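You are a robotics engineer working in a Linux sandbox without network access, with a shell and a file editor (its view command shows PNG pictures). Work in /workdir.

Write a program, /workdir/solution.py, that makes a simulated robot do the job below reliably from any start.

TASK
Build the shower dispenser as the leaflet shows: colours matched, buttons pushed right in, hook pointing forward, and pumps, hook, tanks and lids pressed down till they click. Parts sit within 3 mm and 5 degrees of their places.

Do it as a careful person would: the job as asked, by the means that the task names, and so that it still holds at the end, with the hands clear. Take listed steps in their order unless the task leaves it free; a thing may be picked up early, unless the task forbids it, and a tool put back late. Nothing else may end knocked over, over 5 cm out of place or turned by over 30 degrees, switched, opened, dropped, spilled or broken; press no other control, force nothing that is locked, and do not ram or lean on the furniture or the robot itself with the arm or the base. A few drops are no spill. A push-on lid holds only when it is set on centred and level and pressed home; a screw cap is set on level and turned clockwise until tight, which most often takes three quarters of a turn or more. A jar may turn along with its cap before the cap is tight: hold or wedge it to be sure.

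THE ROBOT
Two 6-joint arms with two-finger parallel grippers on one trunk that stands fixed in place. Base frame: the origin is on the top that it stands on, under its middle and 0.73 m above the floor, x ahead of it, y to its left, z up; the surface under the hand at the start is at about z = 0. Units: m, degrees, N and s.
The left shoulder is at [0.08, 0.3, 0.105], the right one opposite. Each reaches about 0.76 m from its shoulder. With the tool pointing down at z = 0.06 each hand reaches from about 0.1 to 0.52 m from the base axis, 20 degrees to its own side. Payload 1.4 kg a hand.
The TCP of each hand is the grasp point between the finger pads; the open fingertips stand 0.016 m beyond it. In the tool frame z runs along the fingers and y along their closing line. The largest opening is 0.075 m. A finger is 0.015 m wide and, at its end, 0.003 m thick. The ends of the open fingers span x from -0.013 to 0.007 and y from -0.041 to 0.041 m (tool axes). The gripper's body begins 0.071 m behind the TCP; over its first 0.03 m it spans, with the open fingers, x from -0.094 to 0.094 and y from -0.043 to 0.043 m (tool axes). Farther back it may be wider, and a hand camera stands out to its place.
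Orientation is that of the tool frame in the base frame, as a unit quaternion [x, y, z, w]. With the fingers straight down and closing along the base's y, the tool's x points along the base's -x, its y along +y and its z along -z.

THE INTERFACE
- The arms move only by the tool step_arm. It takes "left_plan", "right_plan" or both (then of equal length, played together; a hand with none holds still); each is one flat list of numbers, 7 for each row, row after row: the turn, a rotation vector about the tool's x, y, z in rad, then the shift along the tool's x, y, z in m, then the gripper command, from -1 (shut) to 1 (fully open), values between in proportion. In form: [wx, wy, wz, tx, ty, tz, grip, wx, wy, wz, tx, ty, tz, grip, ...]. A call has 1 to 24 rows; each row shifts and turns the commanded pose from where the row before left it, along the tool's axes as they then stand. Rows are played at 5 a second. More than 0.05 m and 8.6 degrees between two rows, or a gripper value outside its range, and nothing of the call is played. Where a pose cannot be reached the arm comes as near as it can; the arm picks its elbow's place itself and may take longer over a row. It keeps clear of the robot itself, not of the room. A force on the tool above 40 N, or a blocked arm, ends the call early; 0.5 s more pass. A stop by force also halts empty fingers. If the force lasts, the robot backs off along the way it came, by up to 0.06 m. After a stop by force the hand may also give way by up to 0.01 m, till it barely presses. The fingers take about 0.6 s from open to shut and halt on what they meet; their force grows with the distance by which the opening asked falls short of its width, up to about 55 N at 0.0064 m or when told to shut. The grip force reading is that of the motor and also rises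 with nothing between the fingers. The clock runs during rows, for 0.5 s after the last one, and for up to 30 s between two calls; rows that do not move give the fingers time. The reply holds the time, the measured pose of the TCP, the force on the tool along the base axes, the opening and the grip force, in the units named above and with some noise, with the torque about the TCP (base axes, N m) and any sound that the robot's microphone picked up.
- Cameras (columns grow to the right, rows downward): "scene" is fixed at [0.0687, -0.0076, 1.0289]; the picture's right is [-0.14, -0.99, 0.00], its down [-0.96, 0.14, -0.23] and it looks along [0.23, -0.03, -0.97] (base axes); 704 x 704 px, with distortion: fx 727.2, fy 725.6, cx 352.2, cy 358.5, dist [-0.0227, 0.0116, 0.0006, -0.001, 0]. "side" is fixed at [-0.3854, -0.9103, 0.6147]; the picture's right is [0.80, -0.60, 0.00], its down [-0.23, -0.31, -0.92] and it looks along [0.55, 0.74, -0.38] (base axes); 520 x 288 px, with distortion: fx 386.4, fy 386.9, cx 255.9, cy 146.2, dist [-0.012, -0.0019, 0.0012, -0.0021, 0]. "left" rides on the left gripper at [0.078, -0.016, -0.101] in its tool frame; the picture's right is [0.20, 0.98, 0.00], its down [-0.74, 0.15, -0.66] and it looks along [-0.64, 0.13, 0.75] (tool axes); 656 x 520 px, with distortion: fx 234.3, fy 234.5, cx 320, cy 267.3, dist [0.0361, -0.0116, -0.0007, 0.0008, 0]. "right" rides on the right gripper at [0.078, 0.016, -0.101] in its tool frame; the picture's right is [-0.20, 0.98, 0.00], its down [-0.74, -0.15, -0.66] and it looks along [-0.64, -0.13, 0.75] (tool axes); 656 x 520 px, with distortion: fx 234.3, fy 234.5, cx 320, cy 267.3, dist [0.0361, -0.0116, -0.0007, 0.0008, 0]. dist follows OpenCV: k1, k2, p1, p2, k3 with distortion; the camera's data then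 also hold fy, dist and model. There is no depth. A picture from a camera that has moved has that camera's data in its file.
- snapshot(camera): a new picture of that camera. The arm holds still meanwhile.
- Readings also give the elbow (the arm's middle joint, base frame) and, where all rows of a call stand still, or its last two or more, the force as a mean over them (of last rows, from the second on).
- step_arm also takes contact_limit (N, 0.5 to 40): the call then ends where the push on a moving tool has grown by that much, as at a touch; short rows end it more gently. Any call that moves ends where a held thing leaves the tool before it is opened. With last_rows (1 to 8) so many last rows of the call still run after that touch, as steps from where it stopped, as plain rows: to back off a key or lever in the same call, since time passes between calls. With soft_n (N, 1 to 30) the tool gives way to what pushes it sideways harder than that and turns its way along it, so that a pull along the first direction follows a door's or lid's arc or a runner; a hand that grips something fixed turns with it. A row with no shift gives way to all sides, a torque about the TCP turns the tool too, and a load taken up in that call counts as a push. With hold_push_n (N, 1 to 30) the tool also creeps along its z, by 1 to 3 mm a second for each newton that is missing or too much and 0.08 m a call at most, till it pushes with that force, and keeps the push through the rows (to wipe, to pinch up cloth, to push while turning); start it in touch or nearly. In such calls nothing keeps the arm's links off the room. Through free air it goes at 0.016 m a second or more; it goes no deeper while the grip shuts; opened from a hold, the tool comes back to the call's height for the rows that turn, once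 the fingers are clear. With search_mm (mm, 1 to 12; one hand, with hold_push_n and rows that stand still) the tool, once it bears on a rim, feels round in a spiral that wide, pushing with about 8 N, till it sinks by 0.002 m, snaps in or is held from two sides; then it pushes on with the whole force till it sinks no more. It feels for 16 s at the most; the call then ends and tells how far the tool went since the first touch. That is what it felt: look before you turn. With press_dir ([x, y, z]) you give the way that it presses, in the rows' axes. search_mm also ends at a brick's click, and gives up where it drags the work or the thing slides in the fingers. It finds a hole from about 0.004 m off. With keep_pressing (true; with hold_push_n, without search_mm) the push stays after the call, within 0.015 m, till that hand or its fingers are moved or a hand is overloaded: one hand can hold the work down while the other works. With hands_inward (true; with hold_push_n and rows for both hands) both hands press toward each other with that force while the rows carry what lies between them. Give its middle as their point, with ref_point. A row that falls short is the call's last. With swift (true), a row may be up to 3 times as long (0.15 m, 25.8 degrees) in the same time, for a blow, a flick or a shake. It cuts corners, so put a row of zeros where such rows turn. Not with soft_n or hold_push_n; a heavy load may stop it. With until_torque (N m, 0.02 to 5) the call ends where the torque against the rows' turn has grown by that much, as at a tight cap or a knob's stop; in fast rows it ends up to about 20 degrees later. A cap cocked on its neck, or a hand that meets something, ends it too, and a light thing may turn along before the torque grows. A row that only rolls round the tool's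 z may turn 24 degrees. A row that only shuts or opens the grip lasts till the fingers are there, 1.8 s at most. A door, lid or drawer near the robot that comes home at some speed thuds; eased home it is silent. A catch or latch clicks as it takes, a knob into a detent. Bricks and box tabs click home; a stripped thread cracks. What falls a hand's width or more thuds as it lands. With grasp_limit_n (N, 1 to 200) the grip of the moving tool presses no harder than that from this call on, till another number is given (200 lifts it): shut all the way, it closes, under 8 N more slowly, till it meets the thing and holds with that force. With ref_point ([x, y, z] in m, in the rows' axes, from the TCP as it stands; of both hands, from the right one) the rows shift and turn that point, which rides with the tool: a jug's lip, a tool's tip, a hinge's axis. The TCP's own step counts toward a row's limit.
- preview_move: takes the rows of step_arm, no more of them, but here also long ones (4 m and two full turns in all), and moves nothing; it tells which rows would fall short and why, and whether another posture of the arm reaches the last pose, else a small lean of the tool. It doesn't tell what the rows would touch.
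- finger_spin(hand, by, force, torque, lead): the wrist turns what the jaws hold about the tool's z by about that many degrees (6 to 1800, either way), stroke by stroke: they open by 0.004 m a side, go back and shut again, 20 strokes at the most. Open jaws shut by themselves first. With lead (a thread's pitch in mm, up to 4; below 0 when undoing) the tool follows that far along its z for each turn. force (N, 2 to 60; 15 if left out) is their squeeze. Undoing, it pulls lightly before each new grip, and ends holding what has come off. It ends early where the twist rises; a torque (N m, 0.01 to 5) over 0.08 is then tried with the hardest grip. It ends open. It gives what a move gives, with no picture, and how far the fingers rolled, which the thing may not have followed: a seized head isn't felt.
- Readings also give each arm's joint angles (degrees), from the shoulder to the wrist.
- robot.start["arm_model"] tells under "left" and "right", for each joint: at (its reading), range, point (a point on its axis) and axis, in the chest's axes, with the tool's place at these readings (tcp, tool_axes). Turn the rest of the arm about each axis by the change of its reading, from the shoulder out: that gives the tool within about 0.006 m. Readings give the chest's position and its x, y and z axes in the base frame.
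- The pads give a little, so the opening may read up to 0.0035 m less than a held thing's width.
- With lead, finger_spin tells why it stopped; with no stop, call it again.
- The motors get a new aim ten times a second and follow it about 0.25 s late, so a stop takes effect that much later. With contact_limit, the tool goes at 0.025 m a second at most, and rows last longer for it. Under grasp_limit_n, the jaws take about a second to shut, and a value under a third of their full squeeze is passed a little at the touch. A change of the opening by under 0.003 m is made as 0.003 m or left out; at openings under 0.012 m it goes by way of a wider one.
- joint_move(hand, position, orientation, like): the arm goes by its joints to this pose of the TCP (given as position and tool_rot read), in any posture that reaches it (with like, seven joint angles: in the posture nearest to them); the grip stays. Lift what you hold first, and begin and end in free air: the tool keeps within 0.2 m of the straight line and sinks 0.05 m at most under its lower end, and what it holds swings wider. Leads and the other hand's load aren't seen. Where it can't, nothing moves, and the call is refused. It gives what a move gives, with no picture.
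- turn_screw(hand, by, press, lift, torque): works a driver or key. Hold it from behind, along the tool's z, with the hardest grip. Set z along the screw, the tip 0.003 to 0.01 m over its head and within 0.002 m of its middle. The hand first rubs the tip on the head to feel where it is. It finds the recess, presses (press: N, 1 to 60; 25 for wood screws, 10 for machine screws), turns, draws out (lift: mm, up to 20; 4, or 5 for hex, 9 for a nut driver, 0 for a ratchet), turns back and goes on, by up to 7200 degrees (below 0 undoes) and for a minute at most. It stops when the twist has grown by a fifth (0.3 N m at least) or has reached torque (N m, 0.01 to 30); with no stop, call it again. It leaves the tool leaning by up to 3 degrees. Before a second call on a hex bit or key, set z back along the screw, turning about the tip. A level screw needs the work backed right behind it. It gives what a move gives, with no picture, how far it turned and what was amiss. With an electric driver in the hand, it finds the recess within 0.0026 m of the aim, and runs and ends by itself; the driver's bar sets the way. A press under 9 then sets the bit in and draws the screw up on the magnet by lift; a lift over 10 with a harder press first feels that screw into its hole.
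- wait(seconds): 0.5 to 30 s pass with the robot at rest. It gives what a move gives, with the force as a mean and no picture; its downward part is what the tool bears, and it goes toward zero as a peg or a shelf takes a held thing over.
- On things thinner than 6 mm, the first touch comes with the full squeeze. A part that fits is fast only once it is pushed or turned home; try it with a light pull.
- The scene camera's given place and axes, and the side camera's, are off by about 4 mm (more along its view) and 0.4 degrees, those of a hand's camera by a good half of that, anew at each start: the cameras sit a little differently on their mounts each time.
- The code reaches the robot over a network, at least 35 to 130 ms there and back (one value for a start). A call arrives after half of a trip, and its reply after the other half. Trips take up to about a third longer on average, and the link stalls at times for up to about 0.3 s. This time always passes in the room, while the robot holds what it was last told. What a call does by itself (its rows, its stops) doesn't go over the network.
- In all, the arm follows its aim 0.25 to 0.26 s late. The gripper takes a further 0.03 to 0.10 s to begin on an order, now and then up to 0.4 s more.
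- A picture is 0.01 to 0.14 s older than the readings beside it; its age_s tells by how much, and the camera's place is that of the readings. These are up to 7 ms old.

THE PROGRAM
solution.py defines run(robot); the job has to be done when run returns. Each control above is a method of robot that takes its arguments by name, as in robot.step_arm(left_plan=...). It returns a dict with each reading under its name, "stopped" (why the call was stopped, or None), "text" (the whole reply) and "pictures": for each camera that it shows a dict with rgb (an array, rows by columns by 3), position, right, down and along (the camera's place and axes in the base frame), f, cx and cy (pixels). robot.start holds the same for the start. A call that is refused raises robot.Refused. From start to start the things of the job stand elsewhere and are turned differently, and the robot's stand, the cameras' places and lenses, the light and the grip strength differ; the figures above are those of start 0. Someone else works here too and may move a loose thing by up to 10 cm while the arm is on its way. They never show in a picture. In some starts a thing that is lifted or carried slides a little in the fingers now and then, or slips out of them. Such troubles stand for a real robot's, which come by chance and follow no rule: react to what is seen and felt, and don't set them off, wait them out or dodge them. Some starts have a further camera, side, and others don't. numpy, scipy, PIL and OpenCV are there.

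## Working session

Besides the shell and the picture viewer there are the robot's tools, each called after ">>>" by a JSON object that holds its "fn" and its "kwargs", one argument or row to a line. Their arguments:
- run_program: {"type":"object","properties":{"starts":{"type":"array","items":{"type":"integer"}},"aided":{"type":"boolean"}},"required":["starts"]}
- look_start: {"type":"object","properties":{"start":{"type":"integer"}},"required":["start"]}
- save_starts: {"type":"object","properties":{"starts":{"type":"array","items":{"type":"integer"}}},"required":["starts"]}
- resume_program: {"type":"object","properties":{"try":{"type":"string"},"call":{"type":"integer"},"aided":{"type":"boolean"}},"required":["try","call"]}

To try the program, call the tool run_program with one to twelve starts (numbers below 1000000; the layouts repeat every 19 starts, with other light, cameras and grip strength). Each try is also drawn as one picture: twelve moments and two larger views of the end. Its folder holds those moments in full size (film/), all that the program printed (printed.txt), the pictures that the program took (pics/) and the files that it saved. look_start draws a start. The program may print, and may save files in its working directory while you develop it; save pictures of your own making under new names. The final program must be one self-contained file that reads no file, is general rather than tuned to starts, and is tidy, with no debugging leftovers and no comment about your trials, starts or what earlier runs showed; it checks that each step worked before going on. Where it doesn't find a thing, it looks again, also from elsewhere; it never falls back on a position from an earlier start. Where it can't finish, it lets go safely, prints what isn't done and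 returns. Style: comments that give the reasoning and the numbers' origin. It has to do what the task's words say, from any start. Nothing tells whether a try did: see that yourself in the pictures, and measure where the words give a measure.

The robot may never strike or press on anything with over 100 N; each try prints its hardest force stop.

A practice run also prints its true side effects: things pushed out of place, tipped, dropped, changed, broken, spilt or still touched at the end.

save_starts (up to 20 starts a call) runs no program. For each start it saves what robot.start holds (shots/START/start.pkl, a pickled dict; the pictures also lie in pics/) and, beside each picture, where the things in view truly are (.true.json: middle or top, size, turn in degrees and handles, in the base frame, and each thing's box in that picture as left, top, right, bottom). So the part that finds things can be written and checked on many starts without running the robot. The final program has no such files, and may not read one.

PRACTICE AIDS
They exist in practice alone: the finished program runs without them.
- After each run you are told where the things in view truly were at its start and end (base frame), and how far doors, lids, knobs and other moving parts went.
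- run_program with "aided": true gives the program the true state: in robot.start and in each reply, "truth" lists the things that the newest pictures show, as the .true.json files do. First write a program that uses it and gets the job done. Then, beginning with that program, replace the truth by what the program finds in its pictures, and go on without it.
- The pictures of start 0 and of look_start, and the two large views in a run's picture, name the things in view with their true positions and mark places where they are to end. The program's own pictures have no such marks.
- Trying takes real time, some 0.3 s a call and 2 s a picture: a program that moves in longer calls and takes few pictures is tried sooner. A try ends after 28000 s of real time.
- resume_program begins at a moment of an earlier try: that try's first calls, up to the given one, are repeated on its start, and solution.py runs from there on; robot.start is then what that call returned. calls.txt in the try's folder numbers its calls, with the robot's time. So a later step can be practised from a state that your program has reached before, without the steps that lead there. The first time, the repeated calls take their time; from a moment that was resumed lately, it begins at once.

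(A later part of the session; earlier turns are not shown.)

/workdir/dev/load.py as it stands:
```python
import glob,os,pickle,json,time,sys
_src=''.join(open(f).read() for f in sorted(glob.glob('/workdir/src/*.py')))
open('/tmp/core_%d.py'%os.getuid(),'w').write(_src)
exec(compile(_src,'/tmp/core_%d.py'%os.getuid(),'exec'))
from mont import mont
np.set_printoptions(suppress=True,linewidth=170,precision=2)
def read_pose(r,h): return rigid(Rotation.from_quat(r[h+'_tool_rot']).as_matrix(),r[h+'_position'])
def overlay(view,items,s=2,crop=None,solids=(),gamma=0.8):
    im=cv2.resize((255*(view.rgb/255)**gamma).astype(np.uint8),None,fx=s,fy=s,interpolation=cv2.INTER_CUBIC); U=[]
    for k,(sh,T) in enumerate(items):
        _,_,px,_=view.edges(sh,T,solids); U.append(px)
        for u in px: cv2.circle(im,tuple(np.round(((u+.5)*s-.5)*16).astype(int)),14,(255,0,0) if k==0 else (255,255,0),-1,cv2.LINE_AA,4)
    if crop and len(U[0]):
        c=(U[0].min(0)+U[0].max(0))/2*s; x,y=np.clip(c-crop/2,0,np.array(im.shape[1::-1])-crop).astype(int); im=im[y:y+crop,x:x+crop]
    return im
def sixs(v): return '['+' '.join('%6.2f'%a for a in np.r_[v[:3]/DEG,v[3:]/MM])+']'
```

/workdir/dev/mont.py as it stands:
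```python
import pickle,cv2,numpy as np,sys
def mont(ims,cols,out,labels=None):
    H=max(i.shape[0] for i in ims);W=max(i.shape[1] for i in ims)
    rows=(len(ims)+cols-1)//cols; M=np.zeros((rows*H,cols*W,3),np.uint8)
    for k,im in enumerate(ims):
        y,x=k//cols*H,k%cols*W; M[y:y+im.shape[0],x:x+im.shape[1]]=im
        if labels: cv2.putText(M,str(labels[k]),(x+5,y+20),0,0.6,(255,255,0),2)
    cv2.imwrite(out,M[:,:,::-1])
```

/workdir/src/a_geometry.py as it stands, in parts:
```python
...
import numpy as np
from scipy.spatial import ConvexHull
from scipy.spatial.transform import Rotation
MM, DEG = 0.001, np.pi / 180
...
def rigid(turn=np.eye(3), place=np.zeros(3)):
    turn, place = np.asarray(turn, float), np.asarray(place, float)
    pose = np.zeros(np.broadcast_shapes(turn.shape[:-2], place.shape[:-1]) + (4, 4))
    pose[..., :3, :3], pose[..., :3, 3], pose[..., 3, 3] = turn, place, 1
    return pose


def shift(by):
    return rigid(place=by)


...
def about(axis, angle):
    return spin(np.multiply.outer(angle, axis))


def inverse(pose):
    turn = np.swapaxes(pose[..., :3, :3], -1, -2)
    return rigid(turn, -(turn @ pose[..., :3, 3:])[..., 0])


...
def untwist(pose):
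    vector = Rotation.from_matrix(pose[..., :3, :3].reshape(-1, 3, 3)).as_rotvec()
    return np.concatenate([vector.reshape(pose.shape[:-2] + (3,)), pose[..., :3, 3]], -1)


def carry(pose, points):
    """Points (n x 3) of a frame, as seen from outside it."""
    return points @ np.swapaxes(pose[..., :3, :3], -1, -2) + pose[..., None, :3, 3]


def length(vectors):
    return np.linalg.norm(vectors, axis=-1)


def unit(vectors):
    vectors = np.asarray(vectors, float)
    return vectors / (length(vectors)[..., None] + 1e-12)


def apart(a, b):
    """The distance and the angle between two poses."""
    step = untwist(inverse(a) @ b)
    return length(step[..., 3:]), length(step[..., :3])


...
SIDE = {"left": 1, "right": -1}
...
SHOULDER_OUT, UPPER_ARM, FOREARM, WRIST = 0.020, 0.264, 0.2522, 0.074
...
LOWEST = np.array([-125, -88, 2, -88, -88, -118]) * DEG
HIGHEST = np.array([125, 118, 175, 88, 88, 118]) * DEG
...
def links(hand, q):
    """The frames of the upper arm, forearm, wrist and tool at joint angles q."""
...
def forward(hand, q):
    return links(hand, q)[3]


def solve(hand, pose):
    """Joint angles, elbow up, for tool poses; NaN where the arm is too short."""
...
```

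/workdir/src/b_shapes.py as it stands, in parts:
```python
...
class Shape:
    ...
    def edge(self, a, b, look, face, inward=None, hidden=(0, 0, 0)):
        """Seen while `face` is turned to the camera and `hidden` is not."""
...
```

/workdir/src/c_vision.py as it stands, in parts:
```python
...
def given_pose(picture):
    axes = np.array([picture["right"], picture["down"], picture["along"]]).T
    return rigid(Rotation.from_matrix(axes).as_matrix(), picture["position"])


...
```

View /workdir/v/a.png

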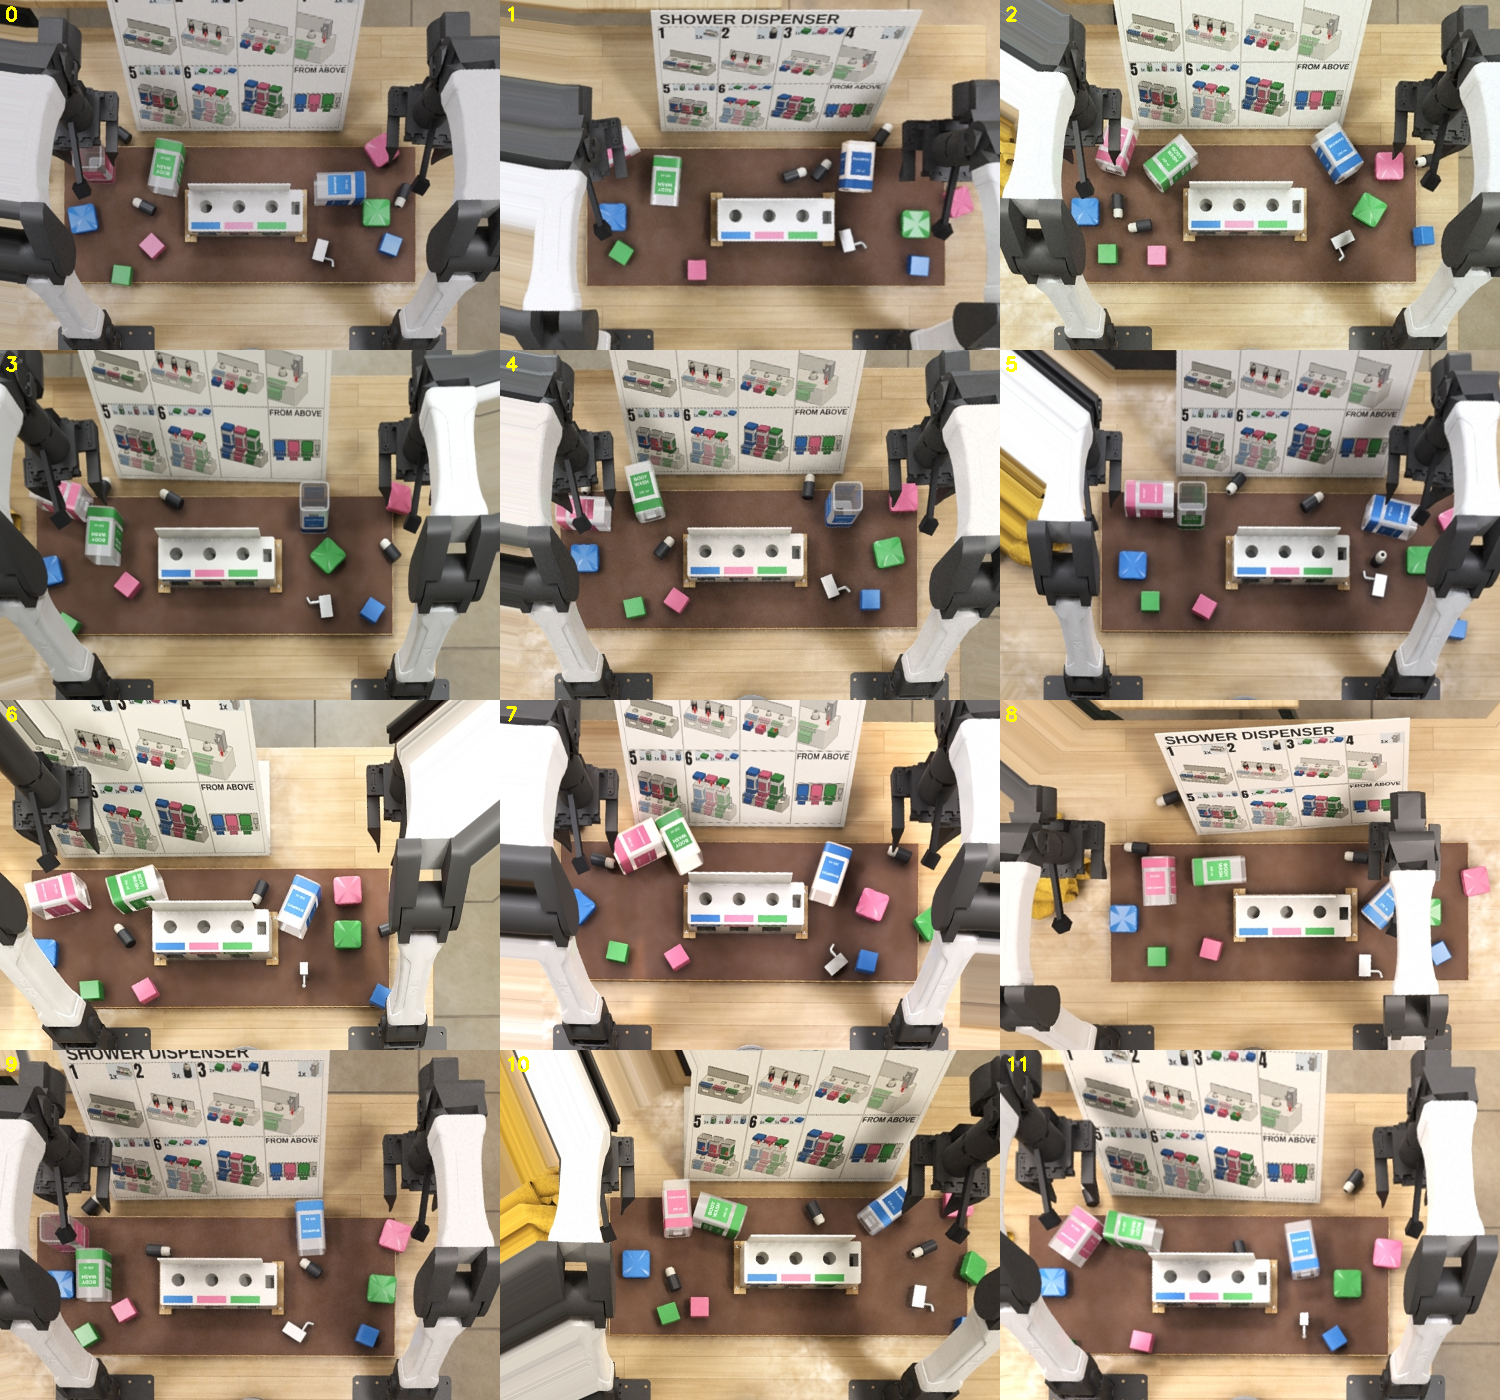

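View /workdir/v/b.png

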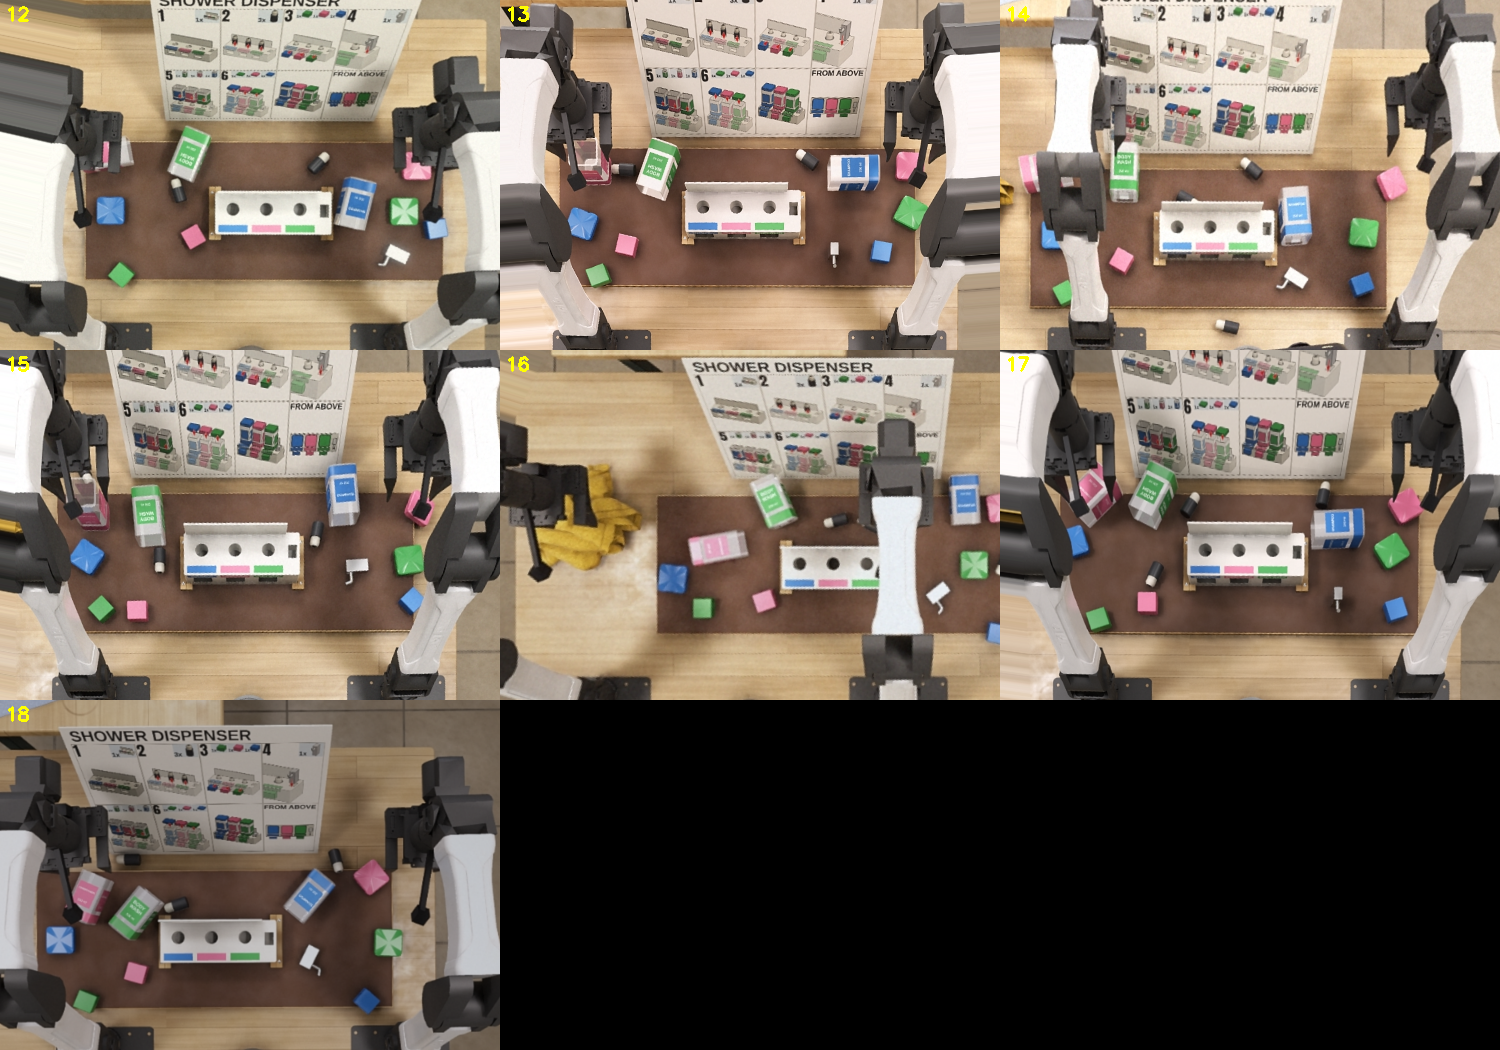

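```bash
cd /workdir
cd dev; cat > t11.py <<'EOF'
from load import *
L=pickle.load(open('../runs/003_start0/log.pkl','rb'))['log']
np.set_printoptions(precision=6); print({k:v for k,v in L[3][2].items()}); np.set_printoptions(precision=2)
for name,k,r,cmd in L[:60]:
    if 'left_position' not in r: continue
    print(name,[a[0] for a in k],'%.1f'%r['time'],*[(solve(h,read_pose(r,h))-solve(h,cmd[h]))/DEG for h in SIDE])
EOF
python3 t11.py
```

```text
{'stopped': None, 'text': "time: 10.3\nleft_position: [0.3502, 0.2979, 0.3074]\nleft_tool_rot: [0.001, 0.943, -0.002, 0.333]\nleft_wrist_force: [-0.5, 0.6, -2.7]\nleft_torque: [-0.04, 0.03, -0.04]\nleft_finger_gap: 0.0751\nleft_grip_force: 0.1\nleft_joint angles: [0.4, -9.6, 0.0, 74.9, 75.8, 90.1, 0.3]\nleft_elbow: [0.036, 0.3, 0.365]\nright_position: [0.3636, 0.0132, 0.1604]\nright_tool_rot: [-0.046, 0.966, 0.068, 0.244]\nright_wrist_force: [1.7, 0.7, 3.5]\nright_torque: [0.0, 0.05, 0.04]\nright_finger_gap: 0.0751\nright_grip_force: 0.1\nright_joint angles: [47.6, 20.1, 0.0, 74.6, 59.1, 103.8, 38.9]\nright_elbow: [0.1352, -0.218, 0.3529]\nright joints allow a turn about the tool's z of: [80.0, -160.0]\nchest position: [-0.0001, 0.0001, 0.105]\nchest axes: [[1.0, 0.0, 0.0], [0.0, 1.0, 0.0], [0.0, 0.0, 1.0]]", 'time': 10.3, 'left_position': [0.3502, 0.2979, 0.3074], 'left_tool_rot': [0.001, 0.943, -0.002, 0.333], 'left_wrist_force': [-0.5, 0.6, -2.7], 'left_torque': [-0.04, 0.03, -0.04], 'left_finger_gap': 0.0751, 'left_grip_force': 0.1, 'left_joint angles': [0.4, -9.6, 0.0, 74.9, 75.8, 90.1, 0.3], 'left_elbow': [0.036, 0.3, 0.365], 'right_position': [0.3636, 0.0132, 0.1604], 'right_tool_rot': [-0.046, 0.966, 0.068, 0.244], 'right_wrist_force': [1.7, 0.7, 3.5], 'right_torque': [0.0, 0.05, 0.04], 'right_finger_gap': 0.0751, 'right_grip_force':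 0.1, 'right_joint angles': [47.6, 20.1, 0.0, 74.6, 59.1, 103.8, 38.9], 'right_elbow': [0.1352, -0.218, 0.3529], "right joints allow a turn about the tool's z of": [80.0, -160.0], 'chest position': [-0.0001, 0.0001, 0.105], 'chest axes': [[1.0, 0.0, 0.0], [0.0, 1.0, 0.0], [0.0, 0.0, 1.0]]}
step_arm ['l'] 2.4 [-0.32  0.38  0.06  0.77  0.02 -0.32] [ 0.04  0.03 -0.04  0.01 -0.    0.04]
step_arm ['r'] 4.5 [-0.32  0.42  0.    0.79  0.02 -0.32] [ 0.32  0.08  0.35  0.78 -0.2   0.15]
step_arm ['r'] 8.3 [-0.31  0.35  0.03  0.72  0.06 -0.21] [-0.28 -0.27  0.4   0.91 -0.42 -0.45]
step_arm ['r'] 10.3 [-0.36  0.4  -0.06  0.77  0.03 -0.25] [ 0.18 -0.74 -0.65  0.32  0.01 -0.01]
step_arm ['r'] 12.3 [-0.36  0.42 -0.11  0.79  0.03 -0.25] [-0.28  1.09  0.13  0.36 -0.44  0.14]
step_arm ['r'] 14.5 [-0.39  0.47 -0.2   0.84  0.01 -0.27] [-0.01  0.92 -1.29  1.04  0.12 -0.72]
step_arm ['r'] 16.5 [-0.36  0.37 -0.09  0.72  0.03 -0.25] [-0.21 -0.31 -0.24 -0.01  0.18 -0.36]
step_arm ['r'] 18.5 [-0.36  0.38 -0.13  0.74  0.03 -0.25] [-0.2   0.66  0.47  0.03  0.02 -0.07]
step_arm ['r'] 20.7 [-0.34  0.41 -0.22  0.79  0.04 -0.23] [-0.19 -1.23  1.44 -0.68  0.63  0.52]
step_arm ['r'] 22.7 [-0.36  0.43 -0.26  0.82  0.03 -0.25] [-0.02 -0.25 -1.08  0.38  0.46 -0.08]
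step_arm ['r'] 24.7 [-0.36  0.31 -0.13  0.67  0.03 -0.25] [-0.32  0.76  0.4  -0.03 -0.12 -0.18]
step_arm ['r'] 27.2 [-0.36  0.32 -0.17  0.7   0.03 -0.25] [-0.32  0.64 -1.24 -0.22 -0.66 -0.79]
step_arm ['r'] 28.7 [-0.36  0.34 -0.22  0.72  0.03 -0.25] [-0.03 -0.59 -0.62  0.26 -0.13 -0.33]
step_arm ['r'] 30.3 [-0.34  0.34 -0.22  0.72  0.04 -0.23] [-0.2   0.59  0.98 -0.4  -0.46  0.13]
step_arm ['r'] 34.2 [-0.36  0.38 -0.25  0.71  0.03 -0.25] [-0.51 -0.99  0.96  0.28 -1.04 -0.1 ]
step_arm ['r'] 35.9 [-0.36  0.28 -0.14  0.59  0.03 -0.25] [-0.09 -0.6  -1.03  0.18 -0.21 -0.34]
step_arm ['r'] 37.8 [-0.36  0.3  -0.18  0.62  0.03 -0.25] [-0.29  0.83  1.01 -0.25 -0.52 -0.12]
step_arm ['r'] 41.5 [-0.49  0.31 -0.22  0.64 -0.2  -0.41] [ 0.06  0.92 -0.94  1.12  0.43  0.12]
step_arm ['r'] 43.4 [-0.46  0.33 -0.26  0.67 -0.18 -0.39] [ 0.42  0.06 -1.17  0.08  0.42  0.07]
step_arm ['r'] 45.5 [-0.46  0.34 -0.3   0.7  -0.18 -0.39] [ 0.22  0.5   1.23 -0.45  0.35  0.06]
step_arm ['r'] 48.7 [-0.43  0.38 -0.38  0.75 -0.17 -0.37] [-0.26  0.05  0.22 -0.48 -0.56  0.43]
step_arm ['r'] 50.7 [-0.43  0.38 -0.38  0.75 -0.17 -0.37] [-0.15 -0.37 -0.33  0.01 -0.21 -0.09]
step_arm ['r'] 52.7 [-0.43  0.39 -0.42  0.77 -0.17 -0.37] [ 0.04  0.61  0.92 -0.57 -0.42  0.07]
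step_arm ['r'] 58.4 [-0.43  0.42 -0.51  0.82 -0.17 -0.37] [  5.81   5.3   -6.9   -3.15  -6.06 -34.57]
step_arm ['r'] 60.3 [-0.43  0.42 -0.51  0.82 -0.17 -0.37] [ 0.22  0.56 -0.54 -0.51 -0.68 -0.38]
step_arm ['r'] 61.9 [-0.43  0.44 -0.55  0.85 -0.17 -0.37] [-0.35 -0.26 -0.26 -0.2  -0.4  -0.51]
step_arm ['r'] 63.5 [-0.43  0.44 -0.55  0.85 -0.17 -0.37] [ 0.01  1.12  0.53 -0.62 -0.16  0.03]
step_arm ['r'] 66.4 [-0.43  0.34 -0.44  0.73 -0.17 -0.37] [-0.47 -0.43  0.72 -1.05 -0.83 -0.57]
step_arm ['r'] 67.9 [-0.43  0.34 -0.44  0.73 -0.17 -0.37] [ 0.08 -0.31 -0.43 -0.05 -0.03 -0.29]
step_arm ['r'] 69.5 [-0.46  0.35 -0.5   0.78 -0.18 -0.39] [-0.57  0.11  1.55 -0.87 -0.51 -0.84]
step_arm ['r'] 75.2 [-0.33  0.37 -0.54  0.81 -0.1  -0.29] [ 0.5   1.09  0.14  1.61 10.37 32.39]
step_arm ['r'] 77.0 [-0.28  0.34 -0.46  0.76 -0.07 -0.25] [-0.08  0.43  0.08  1.21  0.78  0.19]
step_arm ['r'] 78.7 [-0.28  0.34 -0.46  0.76 -0.07 -0.25] [ 0.01 -0.42 -0.41  0.77  0.59 -0.  ]
step_arm ['r'] 80.3 [-0.28  0.34 -0.46  0.76 -0.07 -0.25] [ 0.41  0.7   0.62  0.17 -0.09  0.43]
step_arm ['r'] 85.4 [-0.28  0.35 -0.5   0.78 -0.07 -0.25] [ 0.2  -0.11  0.41  0.96 -0.46 -0.35]
step_arm ['r'] 87.1 [-0.25  0.35 -0.5   0.78 -0.05 -0.23] [-0.09 -0.28 -0.96  0.84 -0.3  -0.22]
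step_arm ['r'] 88.9 [-0.25  0.35 -0.53  0.81 -0.05 -0.23] [ 0.15  1.05  0.36 -0.02 -0.17 -0.11]
step_arm ['r'] 91.4 [-0.25  0.19 -0.32  0.61 -0.05 -0.23] [-0.51  0.56 -0.53  0.59 -0.76 -0.46]
step_arm ['r'] 93.2 [-0.25  0.19 -0.32  0.61 -0.05 -0.23] [-0.44 -0.65 -0.55  0.54 -0.42 -0.42]
step_arm ['r'] 95.0 [-0.25  0.21 -0.36  0.64 -0.05 -0.23] [-0.18  0.77  0.38  0.33 -0.09 -0.26]
step_arm ['r'] 97.7 [-0.25  0.21 -0.36  0.64 -0.05 -0.23] [-0.11 -0.09  0.82 -0.74 -0.21 -0.25]
step_arm ['r'] 99.2 [-0.22  0.21 -0.36  0.64 -0.04 -0.21] [-0.1   0.46 -0.82  0.01 -0.12  0.26]
step_arm ['r'] 100.9 [-0.25  0.21 -0.36  0.64 -0.05 -0.23] [-0.14  0.96  0.4  -0.42 -0.22 -0.11]
step_arm ['r'] 106.6 [-0.22  0.23 -0.41  0.66 -0.04 -0.21] [ 4.05 -0.9   1.5  -2.61 11.63 27.67]
step_arm ['r'] 108.1 [-0.22  0.23 -0.41  0.66 -0.04 -0.21] [ 0.2  -0.22  0.76 -0.81  0.49  0.42]
step_arm ['r'] 109.7 [-0.22  0.23 -0.41  0.66 -0.04 -0.21] [ 0.27 -0.36 -0.46  0.01  0.22  0.31]
step_arm ['r'] 111.3 [-0.22  0.23 -0.41  0.66 -0.04 -0.21] [-0.3   0.33  0.96 -0.36  0.48 -0.05]
step_arm ['r'] 113.0 [-0.21  0.24 -0.45  0.69 -0.06 -0.31] [-0.42 -0.29  0.75  0.28 -0.55 -0.52]
step_arm ['r'] 114.7 [-0.2   0.24 -0.45  0.69 -0.02 -0.19] [-0.46 -0.13 -0.73  0.44 -0.39 -0.52]
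step_arm ['r'] 116.5 [-0.2   0.24 -0.45  0.69 -0.02 -0.19] [-0.53  0.99  0.35  0.14 -0.48 -0.39]
step_arm ['r'] 120.5 [-0.2   0.24 -0.45  0.69 -0.02 -0.19] [ 0.17 -0.29  0.78  0.36 -0.55 -0.69]
step_arm ['r'] 122.2 [-0.23  0.28 -0.48  0.68 -0.08 -0.33] [ 0.09 -0.03 -0.63  0.22 -0.55 -0.21]
step_arm ['r'] 124.0 [-0.22  0.28 -0.48  0.68 -0.04 -0.21] [ 0.05  0.72  0.46 -0.1  -0.28 -0.15]
step_arm ['r'] 126.8 [-0.22  0.28 -0.48  0.68 -0.04 -0.21] [ 0.03  0.62 -0.29  0.27 -0.5  -0.51]
step_arm ['r'] 128.7 [-0.23  0.28 -0.48  0.68 -0.08 -0.33] [-0.44  0.01 -0.94 -0.28 -0.34 -0.45]
step_arm ['r'] 130.7 [-0.21  0.17 -0.32  0.53 -0.06 -0.31] [-0.66  0.62  1.01 -0.37 -0.6  -0.44]
step_arm ['r'] 135.6 [-0.23  0.18 -0.37  0.56 -0.08 -0.33] [-0.36 -0.3   1.04 -0.94  0.57  0.59]
step_arm ['r'] 137.4 [-0.22  0.18 -0.37  0.56 -0.04 -0.21] [-0.1  -0.65  0.34 -0.73  0.46  0.31]
step_arm ['r'] 139.2 [-0.22  0.18 -0.37  0.56 -0.04 -0.21] [-0.14  0.08  1.4  -0.25  0.5  -0.33]
step_arm ['r'] 144.9 [-0.21  0.18 -0.37  0.56 -0.06 -0.31] [ -4.45  -3.29   4.95  -4.08 -12.95 -33.36]
```

```bash
cd /workdir; cat > dev/t12.py <<'EOF'
from load import *
ims=[]
for i in range(19):
    d=pickle.load(open(f'../shots/{i}/start.pkl','rb')); P=d['pictures']
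    print(i,np.round(P['scene']['position'],2),round(P['scene']['f']),P['scene']['rgb'].shape,list(P),np.round(P['side']['position'],2) if 'side' in P else '',d['chest position'])
    if 'side' in P: ims.append(cv2.resize(P['side']['rgb'],(520,288)))
mont(ims[:9],3,'../v/a.png')
EOF
cd dev; python3 t12.py
```

```text
0 [ 0.07 -0.01  1.03] 727 (704, 704, 3) ['scene', 'right', 'left', 'side'] [-0.39 -0.91  0.61] [-0.0001, 0.0001, 0.105]
1 [0.35 0.11 1.11] 650 (704, 704, 3) ['scene', 'right', 'left', 'side'] [-0.09  1.15  0.49] [0.0001, -0.0, 0.1051]
2 [0.05 0.06 1.05] 629 (704, 704, 3) ['scene', 'right', 'left', 'side'] [0.21 0.85 0.33] [-0.0001, 0.0001, 0.105]
3 [-0.07 -0.11  1.04] 783 (704, 704, 3) ['scene', 'right', 'left', 'side'] [-0.41  1.08  0.53] [-0.0001, 0.0001, 0.1049]
4 [0.06 0.02 1.07] 803 (704, 704, 3) ['scene', 'right', 'left', 'side'] [0.38 0.86 0.47] [-0.0002, 0.0001, 0.1051]
5 [-0.14  0.14  1.38] 821 (704, 704, 3) ['scene', 'right', 'left', 'side'] [ 0.11 -0.93  0.46] [0.0002, -0.0001, 0.1051]
6 [-0.09 -0.18  1.02] 696 (704, 704, 3) ['scene', 'right', 'left', 'side'] [0.36 1.21 0.63] [0.0, 0.0002, 0.1049]
7 [-0.1   0.02  1.09] 910 (704, 704, 3) ['scene', 'right', 'left', 'side'] [0.27 0.91 0.48] [-0.0, -0.0002, 0.1049]
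8 [ 0.4  -0.23  1.43] 805 (704, 704, 3) ['scene', 'right', 'left', 'side'] [-0.69  1.1   0.77] [0.0, 0.0001, 0.105]
9 [ 0.08 -0.08  1.07] 699 (704, 704, 3) ['scene', 'right', 'left', 'side'] [-0.61  0.91  0.59] [0.0001, -0.0001, 0.1051]
10 [0.07 0.21 1.02] 680 (704, 704, 3) ['scene', 'right', 'left', 'side'] [ 0.16 -0.94  0.43] [-0.0, 0.0002, 0.105]
11 [ 0.01 -0.12  1.04] 637 (704, 704, 3) ['scene', 'right', 'left', 'side'] [ 0.37 -1.06  0.7 ] [-0.0001, -0.0001, 0.105]
12 [0.31 0.07 1.09] 686 (704, 704, 3) ['scene', 'right', 'left', 'side'] [-0.26 -0.68  0.52] [-0.0, 0.0, 0.1051]
13 [-0.03 -0.02  1.11] 920 (704, 704, 3) ['scene', 'right', 'left', 'side'] [0.8  0.81 0.45] [0.0, 0.0003, 0.105]
14 [-0.25  0.15  1.42] 924 (704, 704, 3) ['scene', 'right', 'left', 'side'] [0.27 0.98 0.36] [0.0, -0.0002, 0.105]
15 [-0.1  -0.    1.06] 712 (704, 704, 3) ['scene', 'right', 'left', 'side'] [-0.5   1.37  0.8 ] [-0.0001, -0.0002, 0.1051]
16 [ 0.35 -0.3   1.11] 471 (704, 704, 3) ['scene', 'right', 'left', 'side'] [-0.41 -1.09  1.43] [-0.0001, 0.0002, 0.1051]
17 [-0.13  0.01  1.02] 750 (704, 704, 3) ['scene', 'right', 'left', 'side'] [0.22 0.89 0.44] [0.0002, -0.0001, 0.1051]
18 [ 0.27 -0.04  1.06] 633 (704, 704, 3) ['scene', 'right', 'left', 'side'] [-0.75  1.38  1.56] [0.0001, 0.0, 0.1049]
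```

View /workdir/v/a.png

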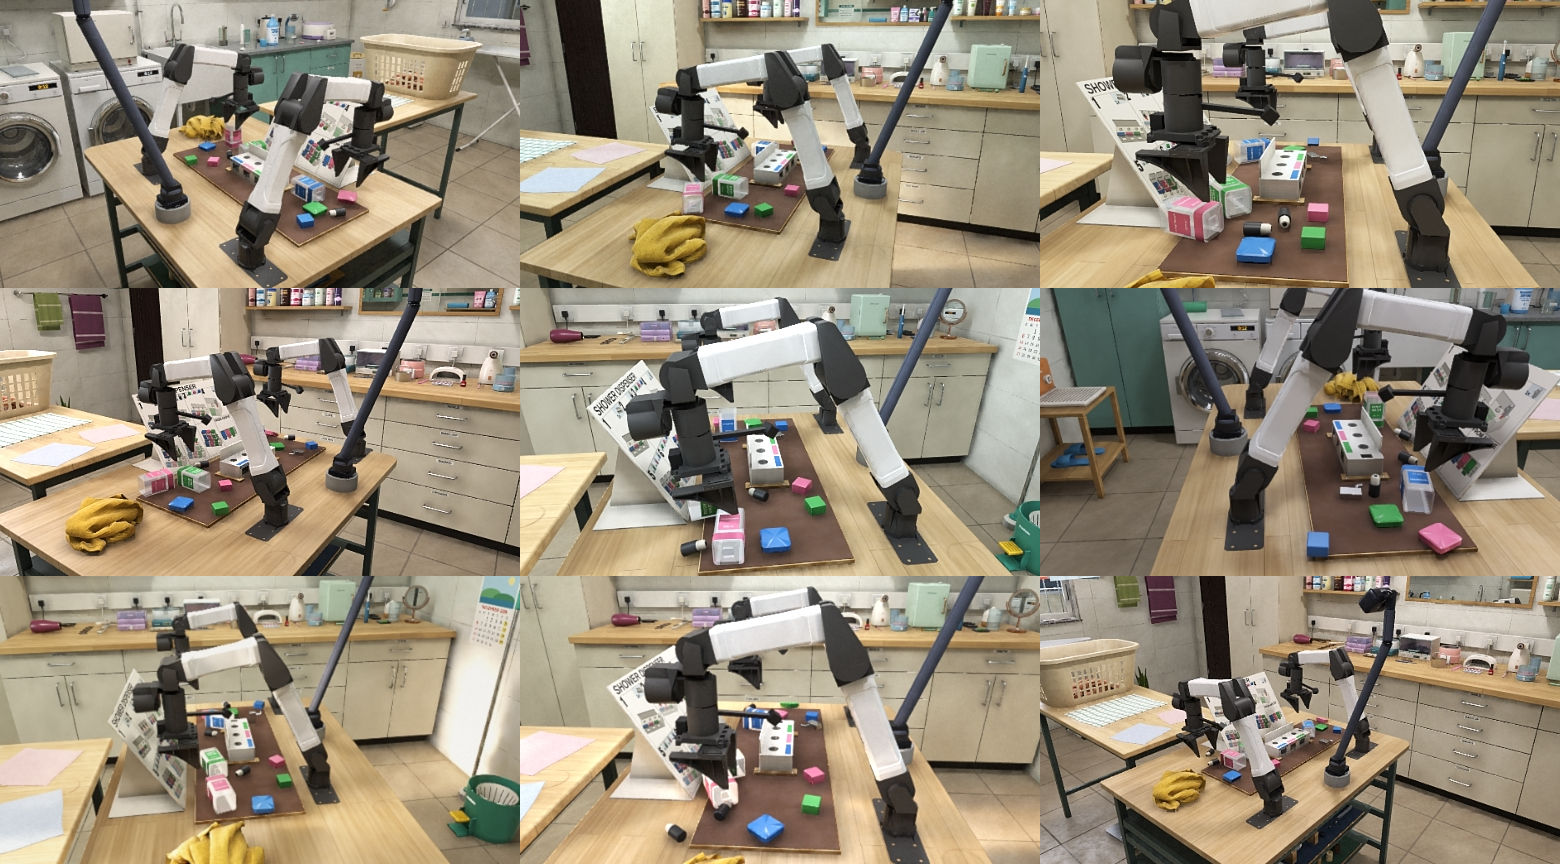

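```bash
cd /workdir/dev; cat > t11.py <<'EOF'
from load import *
L=pickle.load(open('../runs/003_start0/log.pkl','rb'))['log']
for i,(name,k,r,cmd) in enumerate(L):
    if 'left_position' not in r: continue
    for h in SIDE:
        e=(solve(h,read_pose(r,h))-solve(h,cmd[h]))/DEG
        if abs(e).max()>2.5: print(i,h,len(k.get(h+'_plan',[]))//7,solve(h,cmd[h])/DEG,e,r['stopped'],[l for l in r['text'].split('\n') if 'reach' in l])
EOF
python3 t11.py; cat ../runs/003_start0/printed.txt | head -20; python3 -c "
import pickle;d=pickle.load(open('../shots/0/start.pkl','rb'));print(d['arm_model']['left']); print(d.keys())"
```

```text
23 right 24 [  4.15 -22.67 107.57  76.31 -10.65  82.36] [  5.81   5.3   -6.9   -3.15  -6.06 -34.57] None []
30 right 24 [  44.56  -24.45  107.78   73.47  -21.15 -105.52] [ 0.5   1.09  0.14  1.61 10.37 32.39] None []
43 right 24 [  -1.47  -21.6   107.93   79.79  -31.08 -107.86] [ 4.05 -0.9   1.5  -2.61 11.63 27.67] None []
59 right 24 [25.1   5.67 77.52 74.34 19.78 98.63] [ -4.45  -3.29   4.95  -4.08 -12.95 -33.36] None []
right 0 [47. 21. 75. 59. 14. 39.] [0.248 0.009 0.206]
right 1 [ 32.  -7. 115.  42.  11.  66.] [ 0.252 -0.058  0.194]
right 2 [50. 34. 55. 74.  9. 49.] [0.243 0.055 0.224]
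right 3 [ 56.   5. 101.  78.  16.  68.] [ 0.121 -0.036  0.192]
right 4 [81. 33. 79. 69. 57.  4.] [ 0.146 -0.018  0.163]
right 5 [ 17.  -1. 116.  30. -46. -19.] [ 0.282 -0.202  0.139]
right 6 [ 32.  13.  87.  64. -39. -89.] [ 0.402 -0.15   0.181]
right 7 [  4. -11. 120.  76. -11.  82.] [ 0.261 -0.152  0.227]
right 8 [ 48.  -8. 119.  81.  37.  81.] [ 0.143 -0.119  0.139]
right 9 [  45.  -12.  120.   73.  -21. -106.] [ 0.287 -0.203  0.168]
right 10 [  9.  -8. 117.  61.  -1.  -5.] [ 0.195 -0.272  0.186]
right 11 [ 13. -34. 140.  38.  18.  21.] [ 0.177 -0.237  0.127]
right 12 [ 26. -16. 125.  67.  45.  82.] [ 0.232 -0.174  0.126]
right 13 [  -1.  -10.  120.   80.  -31. -108.] [ 0.273 -0.375  0.143]
right 14 [ 15.   2. 107.  75. -15. -98.] [ 0.345 -0.331  0.177]
right 15 [  1.  13.  94.  63.  -4. -13.] [ 0.295 -0.302  0.186]
right 16 [ -1. -20. 134.  20.   5.  14.] [ 0.262 -0.264  0.126]
right 17 [  3.   3. 112.  56. -52. -92.] [ 0.36 -0.31  0.11]
right 18 [25. 18. 90. 74. 20. 99.] [ 0.367 -0.058  0.165]
right 19 [ 7. 20. 87. 74.  5. 56.] [ 0.349 -0.16   0.193]
{'at': [0.52, 25.1, 0.0, 76.21, 79.51, 89.58, 0.64], 'range': [[-148.0, 173.0], [-88.0, 118.0], [0.0, 0.0], [2.0, 175.0], [-88.0, 88.0], [2.0, 178.0], [-118.0, 118.0]], 'point': [[0.06, 0.3, -0.0409], [0.08, 0.2998, 0.0], [0.08, 0.2998, 0.0], [0.192, 0.2988, 0.2391], [0.444, 0.2965, 0.2499], [0.4824, 0.2962, 0.1754], [0.4424, 0.2963, 0.1406]], 'axis': [[0.0, 0.0, -1.0], [0.0091, 1.0, 0.0], [0.0, 0.0, 0.0], [0.0091, 1.0, 0.0], [0.0091, 1.0, 0.0], [0.9999, -0.0091, -0.0142], [0.0143, 0.0073, 0.9999]], 'slides': [False, False, False, False, False, False, False], 'tcp': [0.3966, 0.2952, 0.0103], 'tool_axes': [[-0.9999, -0.0021, 0.0143], [-0.0022, 1.0, -0.0072], [-0.0143, -0.0073, -0.9999]]}
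dict_keys(['stopped', 'text', 'time', 'left_position', 'left_tool_rot', 'left_wrist_force', 'left_torque', 'left_finger_gap', 'left_grip_force', 'left_joint angles', 'left_elbow', 'right_position', 'right_tool_rot', 'right_wrist_force', 'right_torque', 'right_finger_gap', 'right_grip_force', 'right_joint angles', 'right_elbow', 'chest position', 'chest axes', 'pictures', 'arm_model'])
```

```bash
cd /workdir; cat > src/d_space.py <<'EOF'


# --------------------------------------------------------------------------
# Room to move: the arm is a set of balls, and everything else a set of boxes.
# --------------------------------------------------------------------------

def hand_balls():
    """Rows of x, y, z, radius in the tool frame, and which finger carries each ball."""
    rows = []
    # A finger is a wedge: z, its thickness there, and x of its slanting back edge.
    for z, thick, back in ((14.5, 3.3, -7), (7, 4.5, -14), (-2, 6, -21), (-11, 7.5, -29),
                           (-22, 12, -38), (-35, 17.5, -48), (-52, 25, -60)):
        radius = thick / 2
        rows += [(x, side * radius, z, radius, side) for side in (1, -1)
                 for x in np.linspace(back + radius, 6 - radius, 3)]
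    # The rest is padded by 4 mm or more, as the pose is less sure far from the TCP.
    rows += [(x, y, -80, 21, 0) for x in (-78, -52, -27, -3) for y in (-26, 0, 26)]  # palm
    rows += [(-44, 0, z, 38, 0) for z in (-115, -145, -175)]                         # roll motor
    rows += [(78, y, -101, 24, 0) for y in (-14, 14)]                                # camera
    rows += [(x, 0, -118, 22, 0) for x in (15, 45)]                                  # its stalk
    rows = np.array(rows)
    return rows[:, :4] * MM, rows[:, 4]


HAND_BALLS, FINGER_OF_BALL = hand_balls()
UPPER_BALLS = np.array([(0, 0, z, 0.045) for z in (0.02, 0.08, 0.14, 0.2, 0.26)])
FORE_BALLS = np.array([(0, 0, z, 0.045) for z in (0.1, 0.15, 0.2, 0.25)])
WRIST_BALLS = np.array([(x, 0, WRIST, 0.04) for x in (-0.045, 0, 0.045)])
LEVER = np.array([0.4, 0.4, 0.35, 0.25, 0.2, 0.1])  # about how far a radian moves the hand


def hand_points(gap):
    return HAND_BALLS[:, :3] + np.multiply.outer(np.multiply.outer(gap / 2, FINGER_OF_BALL), Y)


def box(low, high, frame=np.eye(4)):
    """A box, as its middle's pose and half sizes, from two corners in mm."""
    low, high = np.multiply(low, MM), np.multiply(high, MM)
    return frame @ shift((low + high) / 2), (high - low) / 2


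def box_gaps(points, radii, boxes):
    """The least gap between sets of balls (... x n x 3) and each box: ... x boxes."""
    flat = np.ascontiguousarray(points.reshape(-1, 3).T, np.float32)
    back = inverse(np.array([pose for pose, _ in boxes])).astype(np.float32)
    gaps = []
    for frame, (_, half) in zip(back, boxes):
        out = abs(frame[:3, :3] @ flat + frame[:3, 3:]) - half[:, None].astype(np.float32)
        gap = np.sqrt((np.maximum(out, 0) ** 2).sum(0)) + np.minimum(out.max(0), 0)
        gaps.append((gap.reshape(points.shape[:-1]) - radii).min(-1))
    return np.stack(gaps, -1)


def arm_gaps(hand, q, gap, boxes, load=np.zeros((0, 4))):
    """The gaps between an arm, with the balls it holds, and each box; last, its upper arm."""
    upper, fore, wrist, tool = links(hand, q)
    groups = [(tool, hand_points(gap)), (tool, load[:, :3]), (wrist, WRIST_BALLS[:, :3]),
              (fore, FORE_BALLS[:, :3])]
    points = np.concatenate([carry(frame, middles) for frame, middles in groups], -2)
    radii = np.concatenate([HAND_BALLS, load, WRIST_BALLS, FORE_BALLS])[:, 3]
    front = len(HAND_BALLS) + len(load)
    own = box_gaps(carry(inverse(upper), points[..., :front, :]), radii[:front],
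                   [box([-45, -45, -30], [45, 45, 264])])
    return np.concatenate([box_gaps(points, radii, boxes), own], -1)


def limit_gap(q):
    """The angle left to the nearest joint limit; below zero if out of reach."""
    return np.nan_to_num(np.minimum(q - LOWEST, HIGHEST - q), nan=-1).min(-1)


def route(hand, start, goal, gap, boxes, load, rng):
    """Joint waypoints from start to goal, or None: a roadmap whose edges are tried lazily."""
    def room(q):
        return arm_gaps(hand, q, gap, boxes, load).min(-1)

    def far(a, b):
        return length((a - b) * LEVER)

    ends = np.array([start, goal])
    at_ends = room(ends)

    def free(q):
        # 25 mm cover the sag and the corners that the lagging arm cuts. The ends may
        # have less, and from there the room must grow.
        need = (at_ends - 2 * MM + 0.1 * far(q[:, None], ends)).min(1)
        return room(q) >= np.minimum(need, 25 * MM)

    share = np.clip(rng.uniform(-0.3, 1.3, (500, 1)), 0, 1)
    noise = rng.normal([0, -0.6, -0.3, 0.3, 0, 0], 0.6, (500, 6)) * rng.uniform(0.1, 0.9, (500, 1))
    nodes = np.clip(start + share * (goal - start) + noise, LOWEST + 3 * DEG, HIGHEST - 3 * DEG)
    nodes = np.vstack([ends, nodes[free(nodes)][:120]])
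    cost, tried = far(nodes[:, None], nodes) + 0.03, set()
    for _ in range(600):
        before = dijkstra(cost, indices=0, return_predecessors=True)[1]
        chain = [1]
        while chain[0] > 0:
            chain.insert(0, before[chain[0]])
        if chain[0] < 0:
            break
        for a, b in set(zip(chain, chain[1:])) - tried:
            tried.add((a, b))
            if not free(np.linspace(nodes[a], nodes[b], int(cost[a, b] / 0.012))).all():
                cost[a, b] = cost[b, a] = np.inf
                break
        else:
            return nodes[chain]
    return None
EOF
sed -i 's/^from scipy.spatial import ConvexHull/from scipy.sparse.csgraph import dijkstra\nfrom scipy.spatial import ConvexHull/' src/a_geometry.py
cat > dev/rob1.py <<'EOF'
from load import *
PARK={h:np.array([-15*s,-65,70,80,0,0])*DEG for h,s in SIDE.items()}
class Rob:
    def __init__(s,robot):
        s.r=robot; s.last=robot.start; s.log=[]; s.pics=[]; s.rng=np.random.default_rng(0)
        s.aim={h:solve(h,read_pose(s.last,h)) for h in SIDE}; s.grip={h:s.last[h+'_finger_gap']/0.0375-1 if s.last[h+'_finger_gap']<0.074 else 1.0 for h in SIDE}
        s.dirn={h:np.zeros(6) for h in SIDE}
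    def q(s,h): return solve(h,read_pose(s.last,h))
    def call(s,name,**k):
        r=getattr(s.r,name)(**k)
        if 'left_position' in r: s.last=r
        s.log.append((name,k,{a:b for a,b in r.items() if a!='pictures'},{h:s.aim[h].copy() for h in SIDE}))
        return r
    def rows(s,h,qs,g=None,**k):
        if g is not None: s.grip[h]=g
        qs=np.vstack([s.aim[h],qs]); T=forward(h,qs); rows=np.c_[untwist(inverse(T[:-1])@T[1:]),np.full(len(T)-1,s.grip[h])]
        for i in range(0,len(rows),24):
            s.aim[h]=qs[min(i+24,len(rows))]
            r=s.call('step_arm',**{h+'_plan':rows[i:i+24].ravel().tolist()},**k)
            if r['stopped'] or 'out of reach' in r['text']:
                print('!!',r['stopped'],[l for l in r['text'].split('\n') if 'reach' in l]); s.aim[h]=s.q(h); break
        return r
    def path(s,h,way,step=0.035,**k):
        qs=[]; a=s.aim[h]
        for b in way:
            T=forward(h,np.linspace(a,b,20)); d,an=apart(T[:-1],T[1:]); n=int(max(d.max()/step,an.max()/(7.5*DEG))*19)+1
            qs+=list(np.linspace(a,b,n+1)[1:]); a=b
        return s.rows(h,qs+[qs[-1]],**k)
    def go(s,h,q,boxes,load=np.zeros((0,4))):
        way=route(h,s.aim[h],q,0.075,boxes,load,s.rng)
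        if way is None: print('no route'); return None
        return s.path(h,way[1:])
    def snap(s,c,tag=''):
        r=s.r.snapshot(camera=c); p=r['pictures'][c]
        s.pics.append(dict(cam=c,tag=tag,pic=p,state={a:b for a,b in s.last.items() if a!='pictures'},truth=r.get('truth'),aim={h:s.aim[h].copy() for h in SIDE})); return p
    def save(s): pickle.dump(dict(log=s.log,pics=s.pics),open('log.pkl','wb'))
def mount0(start,h): return inverse(read_pose(start,h))@given_pose(start['pictures'][h])
def fixed_boxes():
    return [box([-500,-900,-50],[900,900,0]),box([-80,-60,0],[45,60,600])]+[box([10,300*s-50,0],[110,300*s+50,130]) for s in(1,-1)]+[box([-300,350*s-110,100],[60,350*s+110,520]) for s in (1,-1)]
def views(h,C,B,boxes,rng,n,dist=(0.14,0.26),need=0.03):
    N=40000; q=rng.uniform(LOWEST+5*DEG,HIGHEST-5*DEG,(N,6))
    tgt=B+[0,0,0.05]; e=unit(rng.normal(size=(N,3))*[1,1,0.6]+[-0.5,0,1]); eye=tgt+e*rng.uniform(*dist,(N,1))
    z=-e; x=unit(np.cross(z,rng.normal(size=(N,3)))); R=rigid(np.stack([x,np.cross(z,x),z],-1),eye)@about(X,-rng.uniform(0.1,0.5,N))@about(Y,rng.normal(size=N)*0.2)
    q=solve(h,R@inverse(C)); ok=(limit_gap(q)>4*DEG)&(e[:,0]<0.2); q=q[ok]
    return q[arm_gaps(h,q,0.075,boxes).min(-1)>need][:n]
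EOF
cat > solution.py <<'EOF'
import sys; sys.path.insert(0,'/workdir/dev')
from rob1 import *
def run(robot):
    R=Rob(robot); st=robot.start
    B=np.array([t for t in st['truth'] if t['name']=='dispenser body'][0]['centre'])*[1,1,0]
    for h in SIDE: R.path(h,[np.array([0,-10,75,75,0,0])*DEG,PARK[h]])
    R.snap('scene','park')
    rng=np.random.default_rng(1)
    for h in SIDE:
        fb=fixed_boxes(); del fb[4 if h=='left' else 5]
        boxes=fb+[box([-135,-400,0],[200,600,108],shift(B)),box([175,-260,0],[400,330,280],shift(B))]
        Q=views(h,mount0(st,h),B,boxes,rng,400)
        sel=[0]
        for k in range(27):
            sel.append(length((Q[:,None]-Q[sel])*[1,1,1,1,0.7,0.35]).min(1).argmax())
        Q=list(Q[sel])
        while Q:
            q=Q.pop(int(np.argmin([length((a-R.aim[h])*LEVER) for a in Q])))
            if R.go(h,q,boxes) is None: continue
            R.snap(h,'cal')
            if len(Q)%7==0:
                for sg in (1,-1):
                    R.rows(h,[q+sg*2.5*DEG]*3+[q]*3); R.snap(h,'back%d'%sg)
        if h=='right':
            q=np.array([30,15,90,50,20,20])*DEG; R.go(h,q,boxes)
            for d in [0.25]*10+[-0.25]*14+[0.1]*24:
                R.rows(h,[R.aim[h]+d*DEG]); R.log[-1][1]['tag']='steps'
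            R.call('wait',seconds=2)
        R.go(h,PARK[h],boxes)
    R.save()
EOF
cd dev; cat > t13.py <<'EOF'
from rob1 import *
st=pickle.load(open('../shots/0/start.pkl','rb')); B=np.array([0.318,0.012,0]); h='left'; rng=np.random.default_rng(0)
fb=fixed_boxes(); del fb[4]; boxes=fb+[box([-135,-400,0],[200,600,108],shift(B)),box([175,-260,0],[400,330,280],shift(B))]
t=time.time(); Q=views(h,mount0(st,h),B,boxes,rng,400); print(len(Q),time.time()-t,Q.min(0)/DEG,Q.max(0)/DEG)
print(arm_gaps(h,PARK[h],0.075,boxes)*1000, [T[:3,3] for T in links(h,PARK[h])])
a=PARK[h]
for q in Q[:12]:
    t=time.time(); w=route(h,a,q,0.075,boxes,np.zeros((0,4)),rng); print(None if w is None else len(w),'%.2f'%(time.time()-t)); a=q
EOF
python3 t13.py
```

```text
340 0.19025039672851562 [ -76.1   -37.05   40.35    0.92  -58.04 -113.77] [-16.47  39.85 145.73  83.97  62.7  113.57]
[270.4  196.5  208.1  587.   496.5  310.48 450.09 104.67] [array([0.08, 0.29, 0.1 ]), array([-0.15,  0.36,  0.22]), array([-0.19,  0.37,  0.47]), array([0.05, 0.3 , 0.44])]
2 0.01
2 0.01
2 0.01
2 0.01
2 0.01
2 0.01
2 0.01
2 0.01
3 0.01
2 0.01
2 0.01
2 0.01
```

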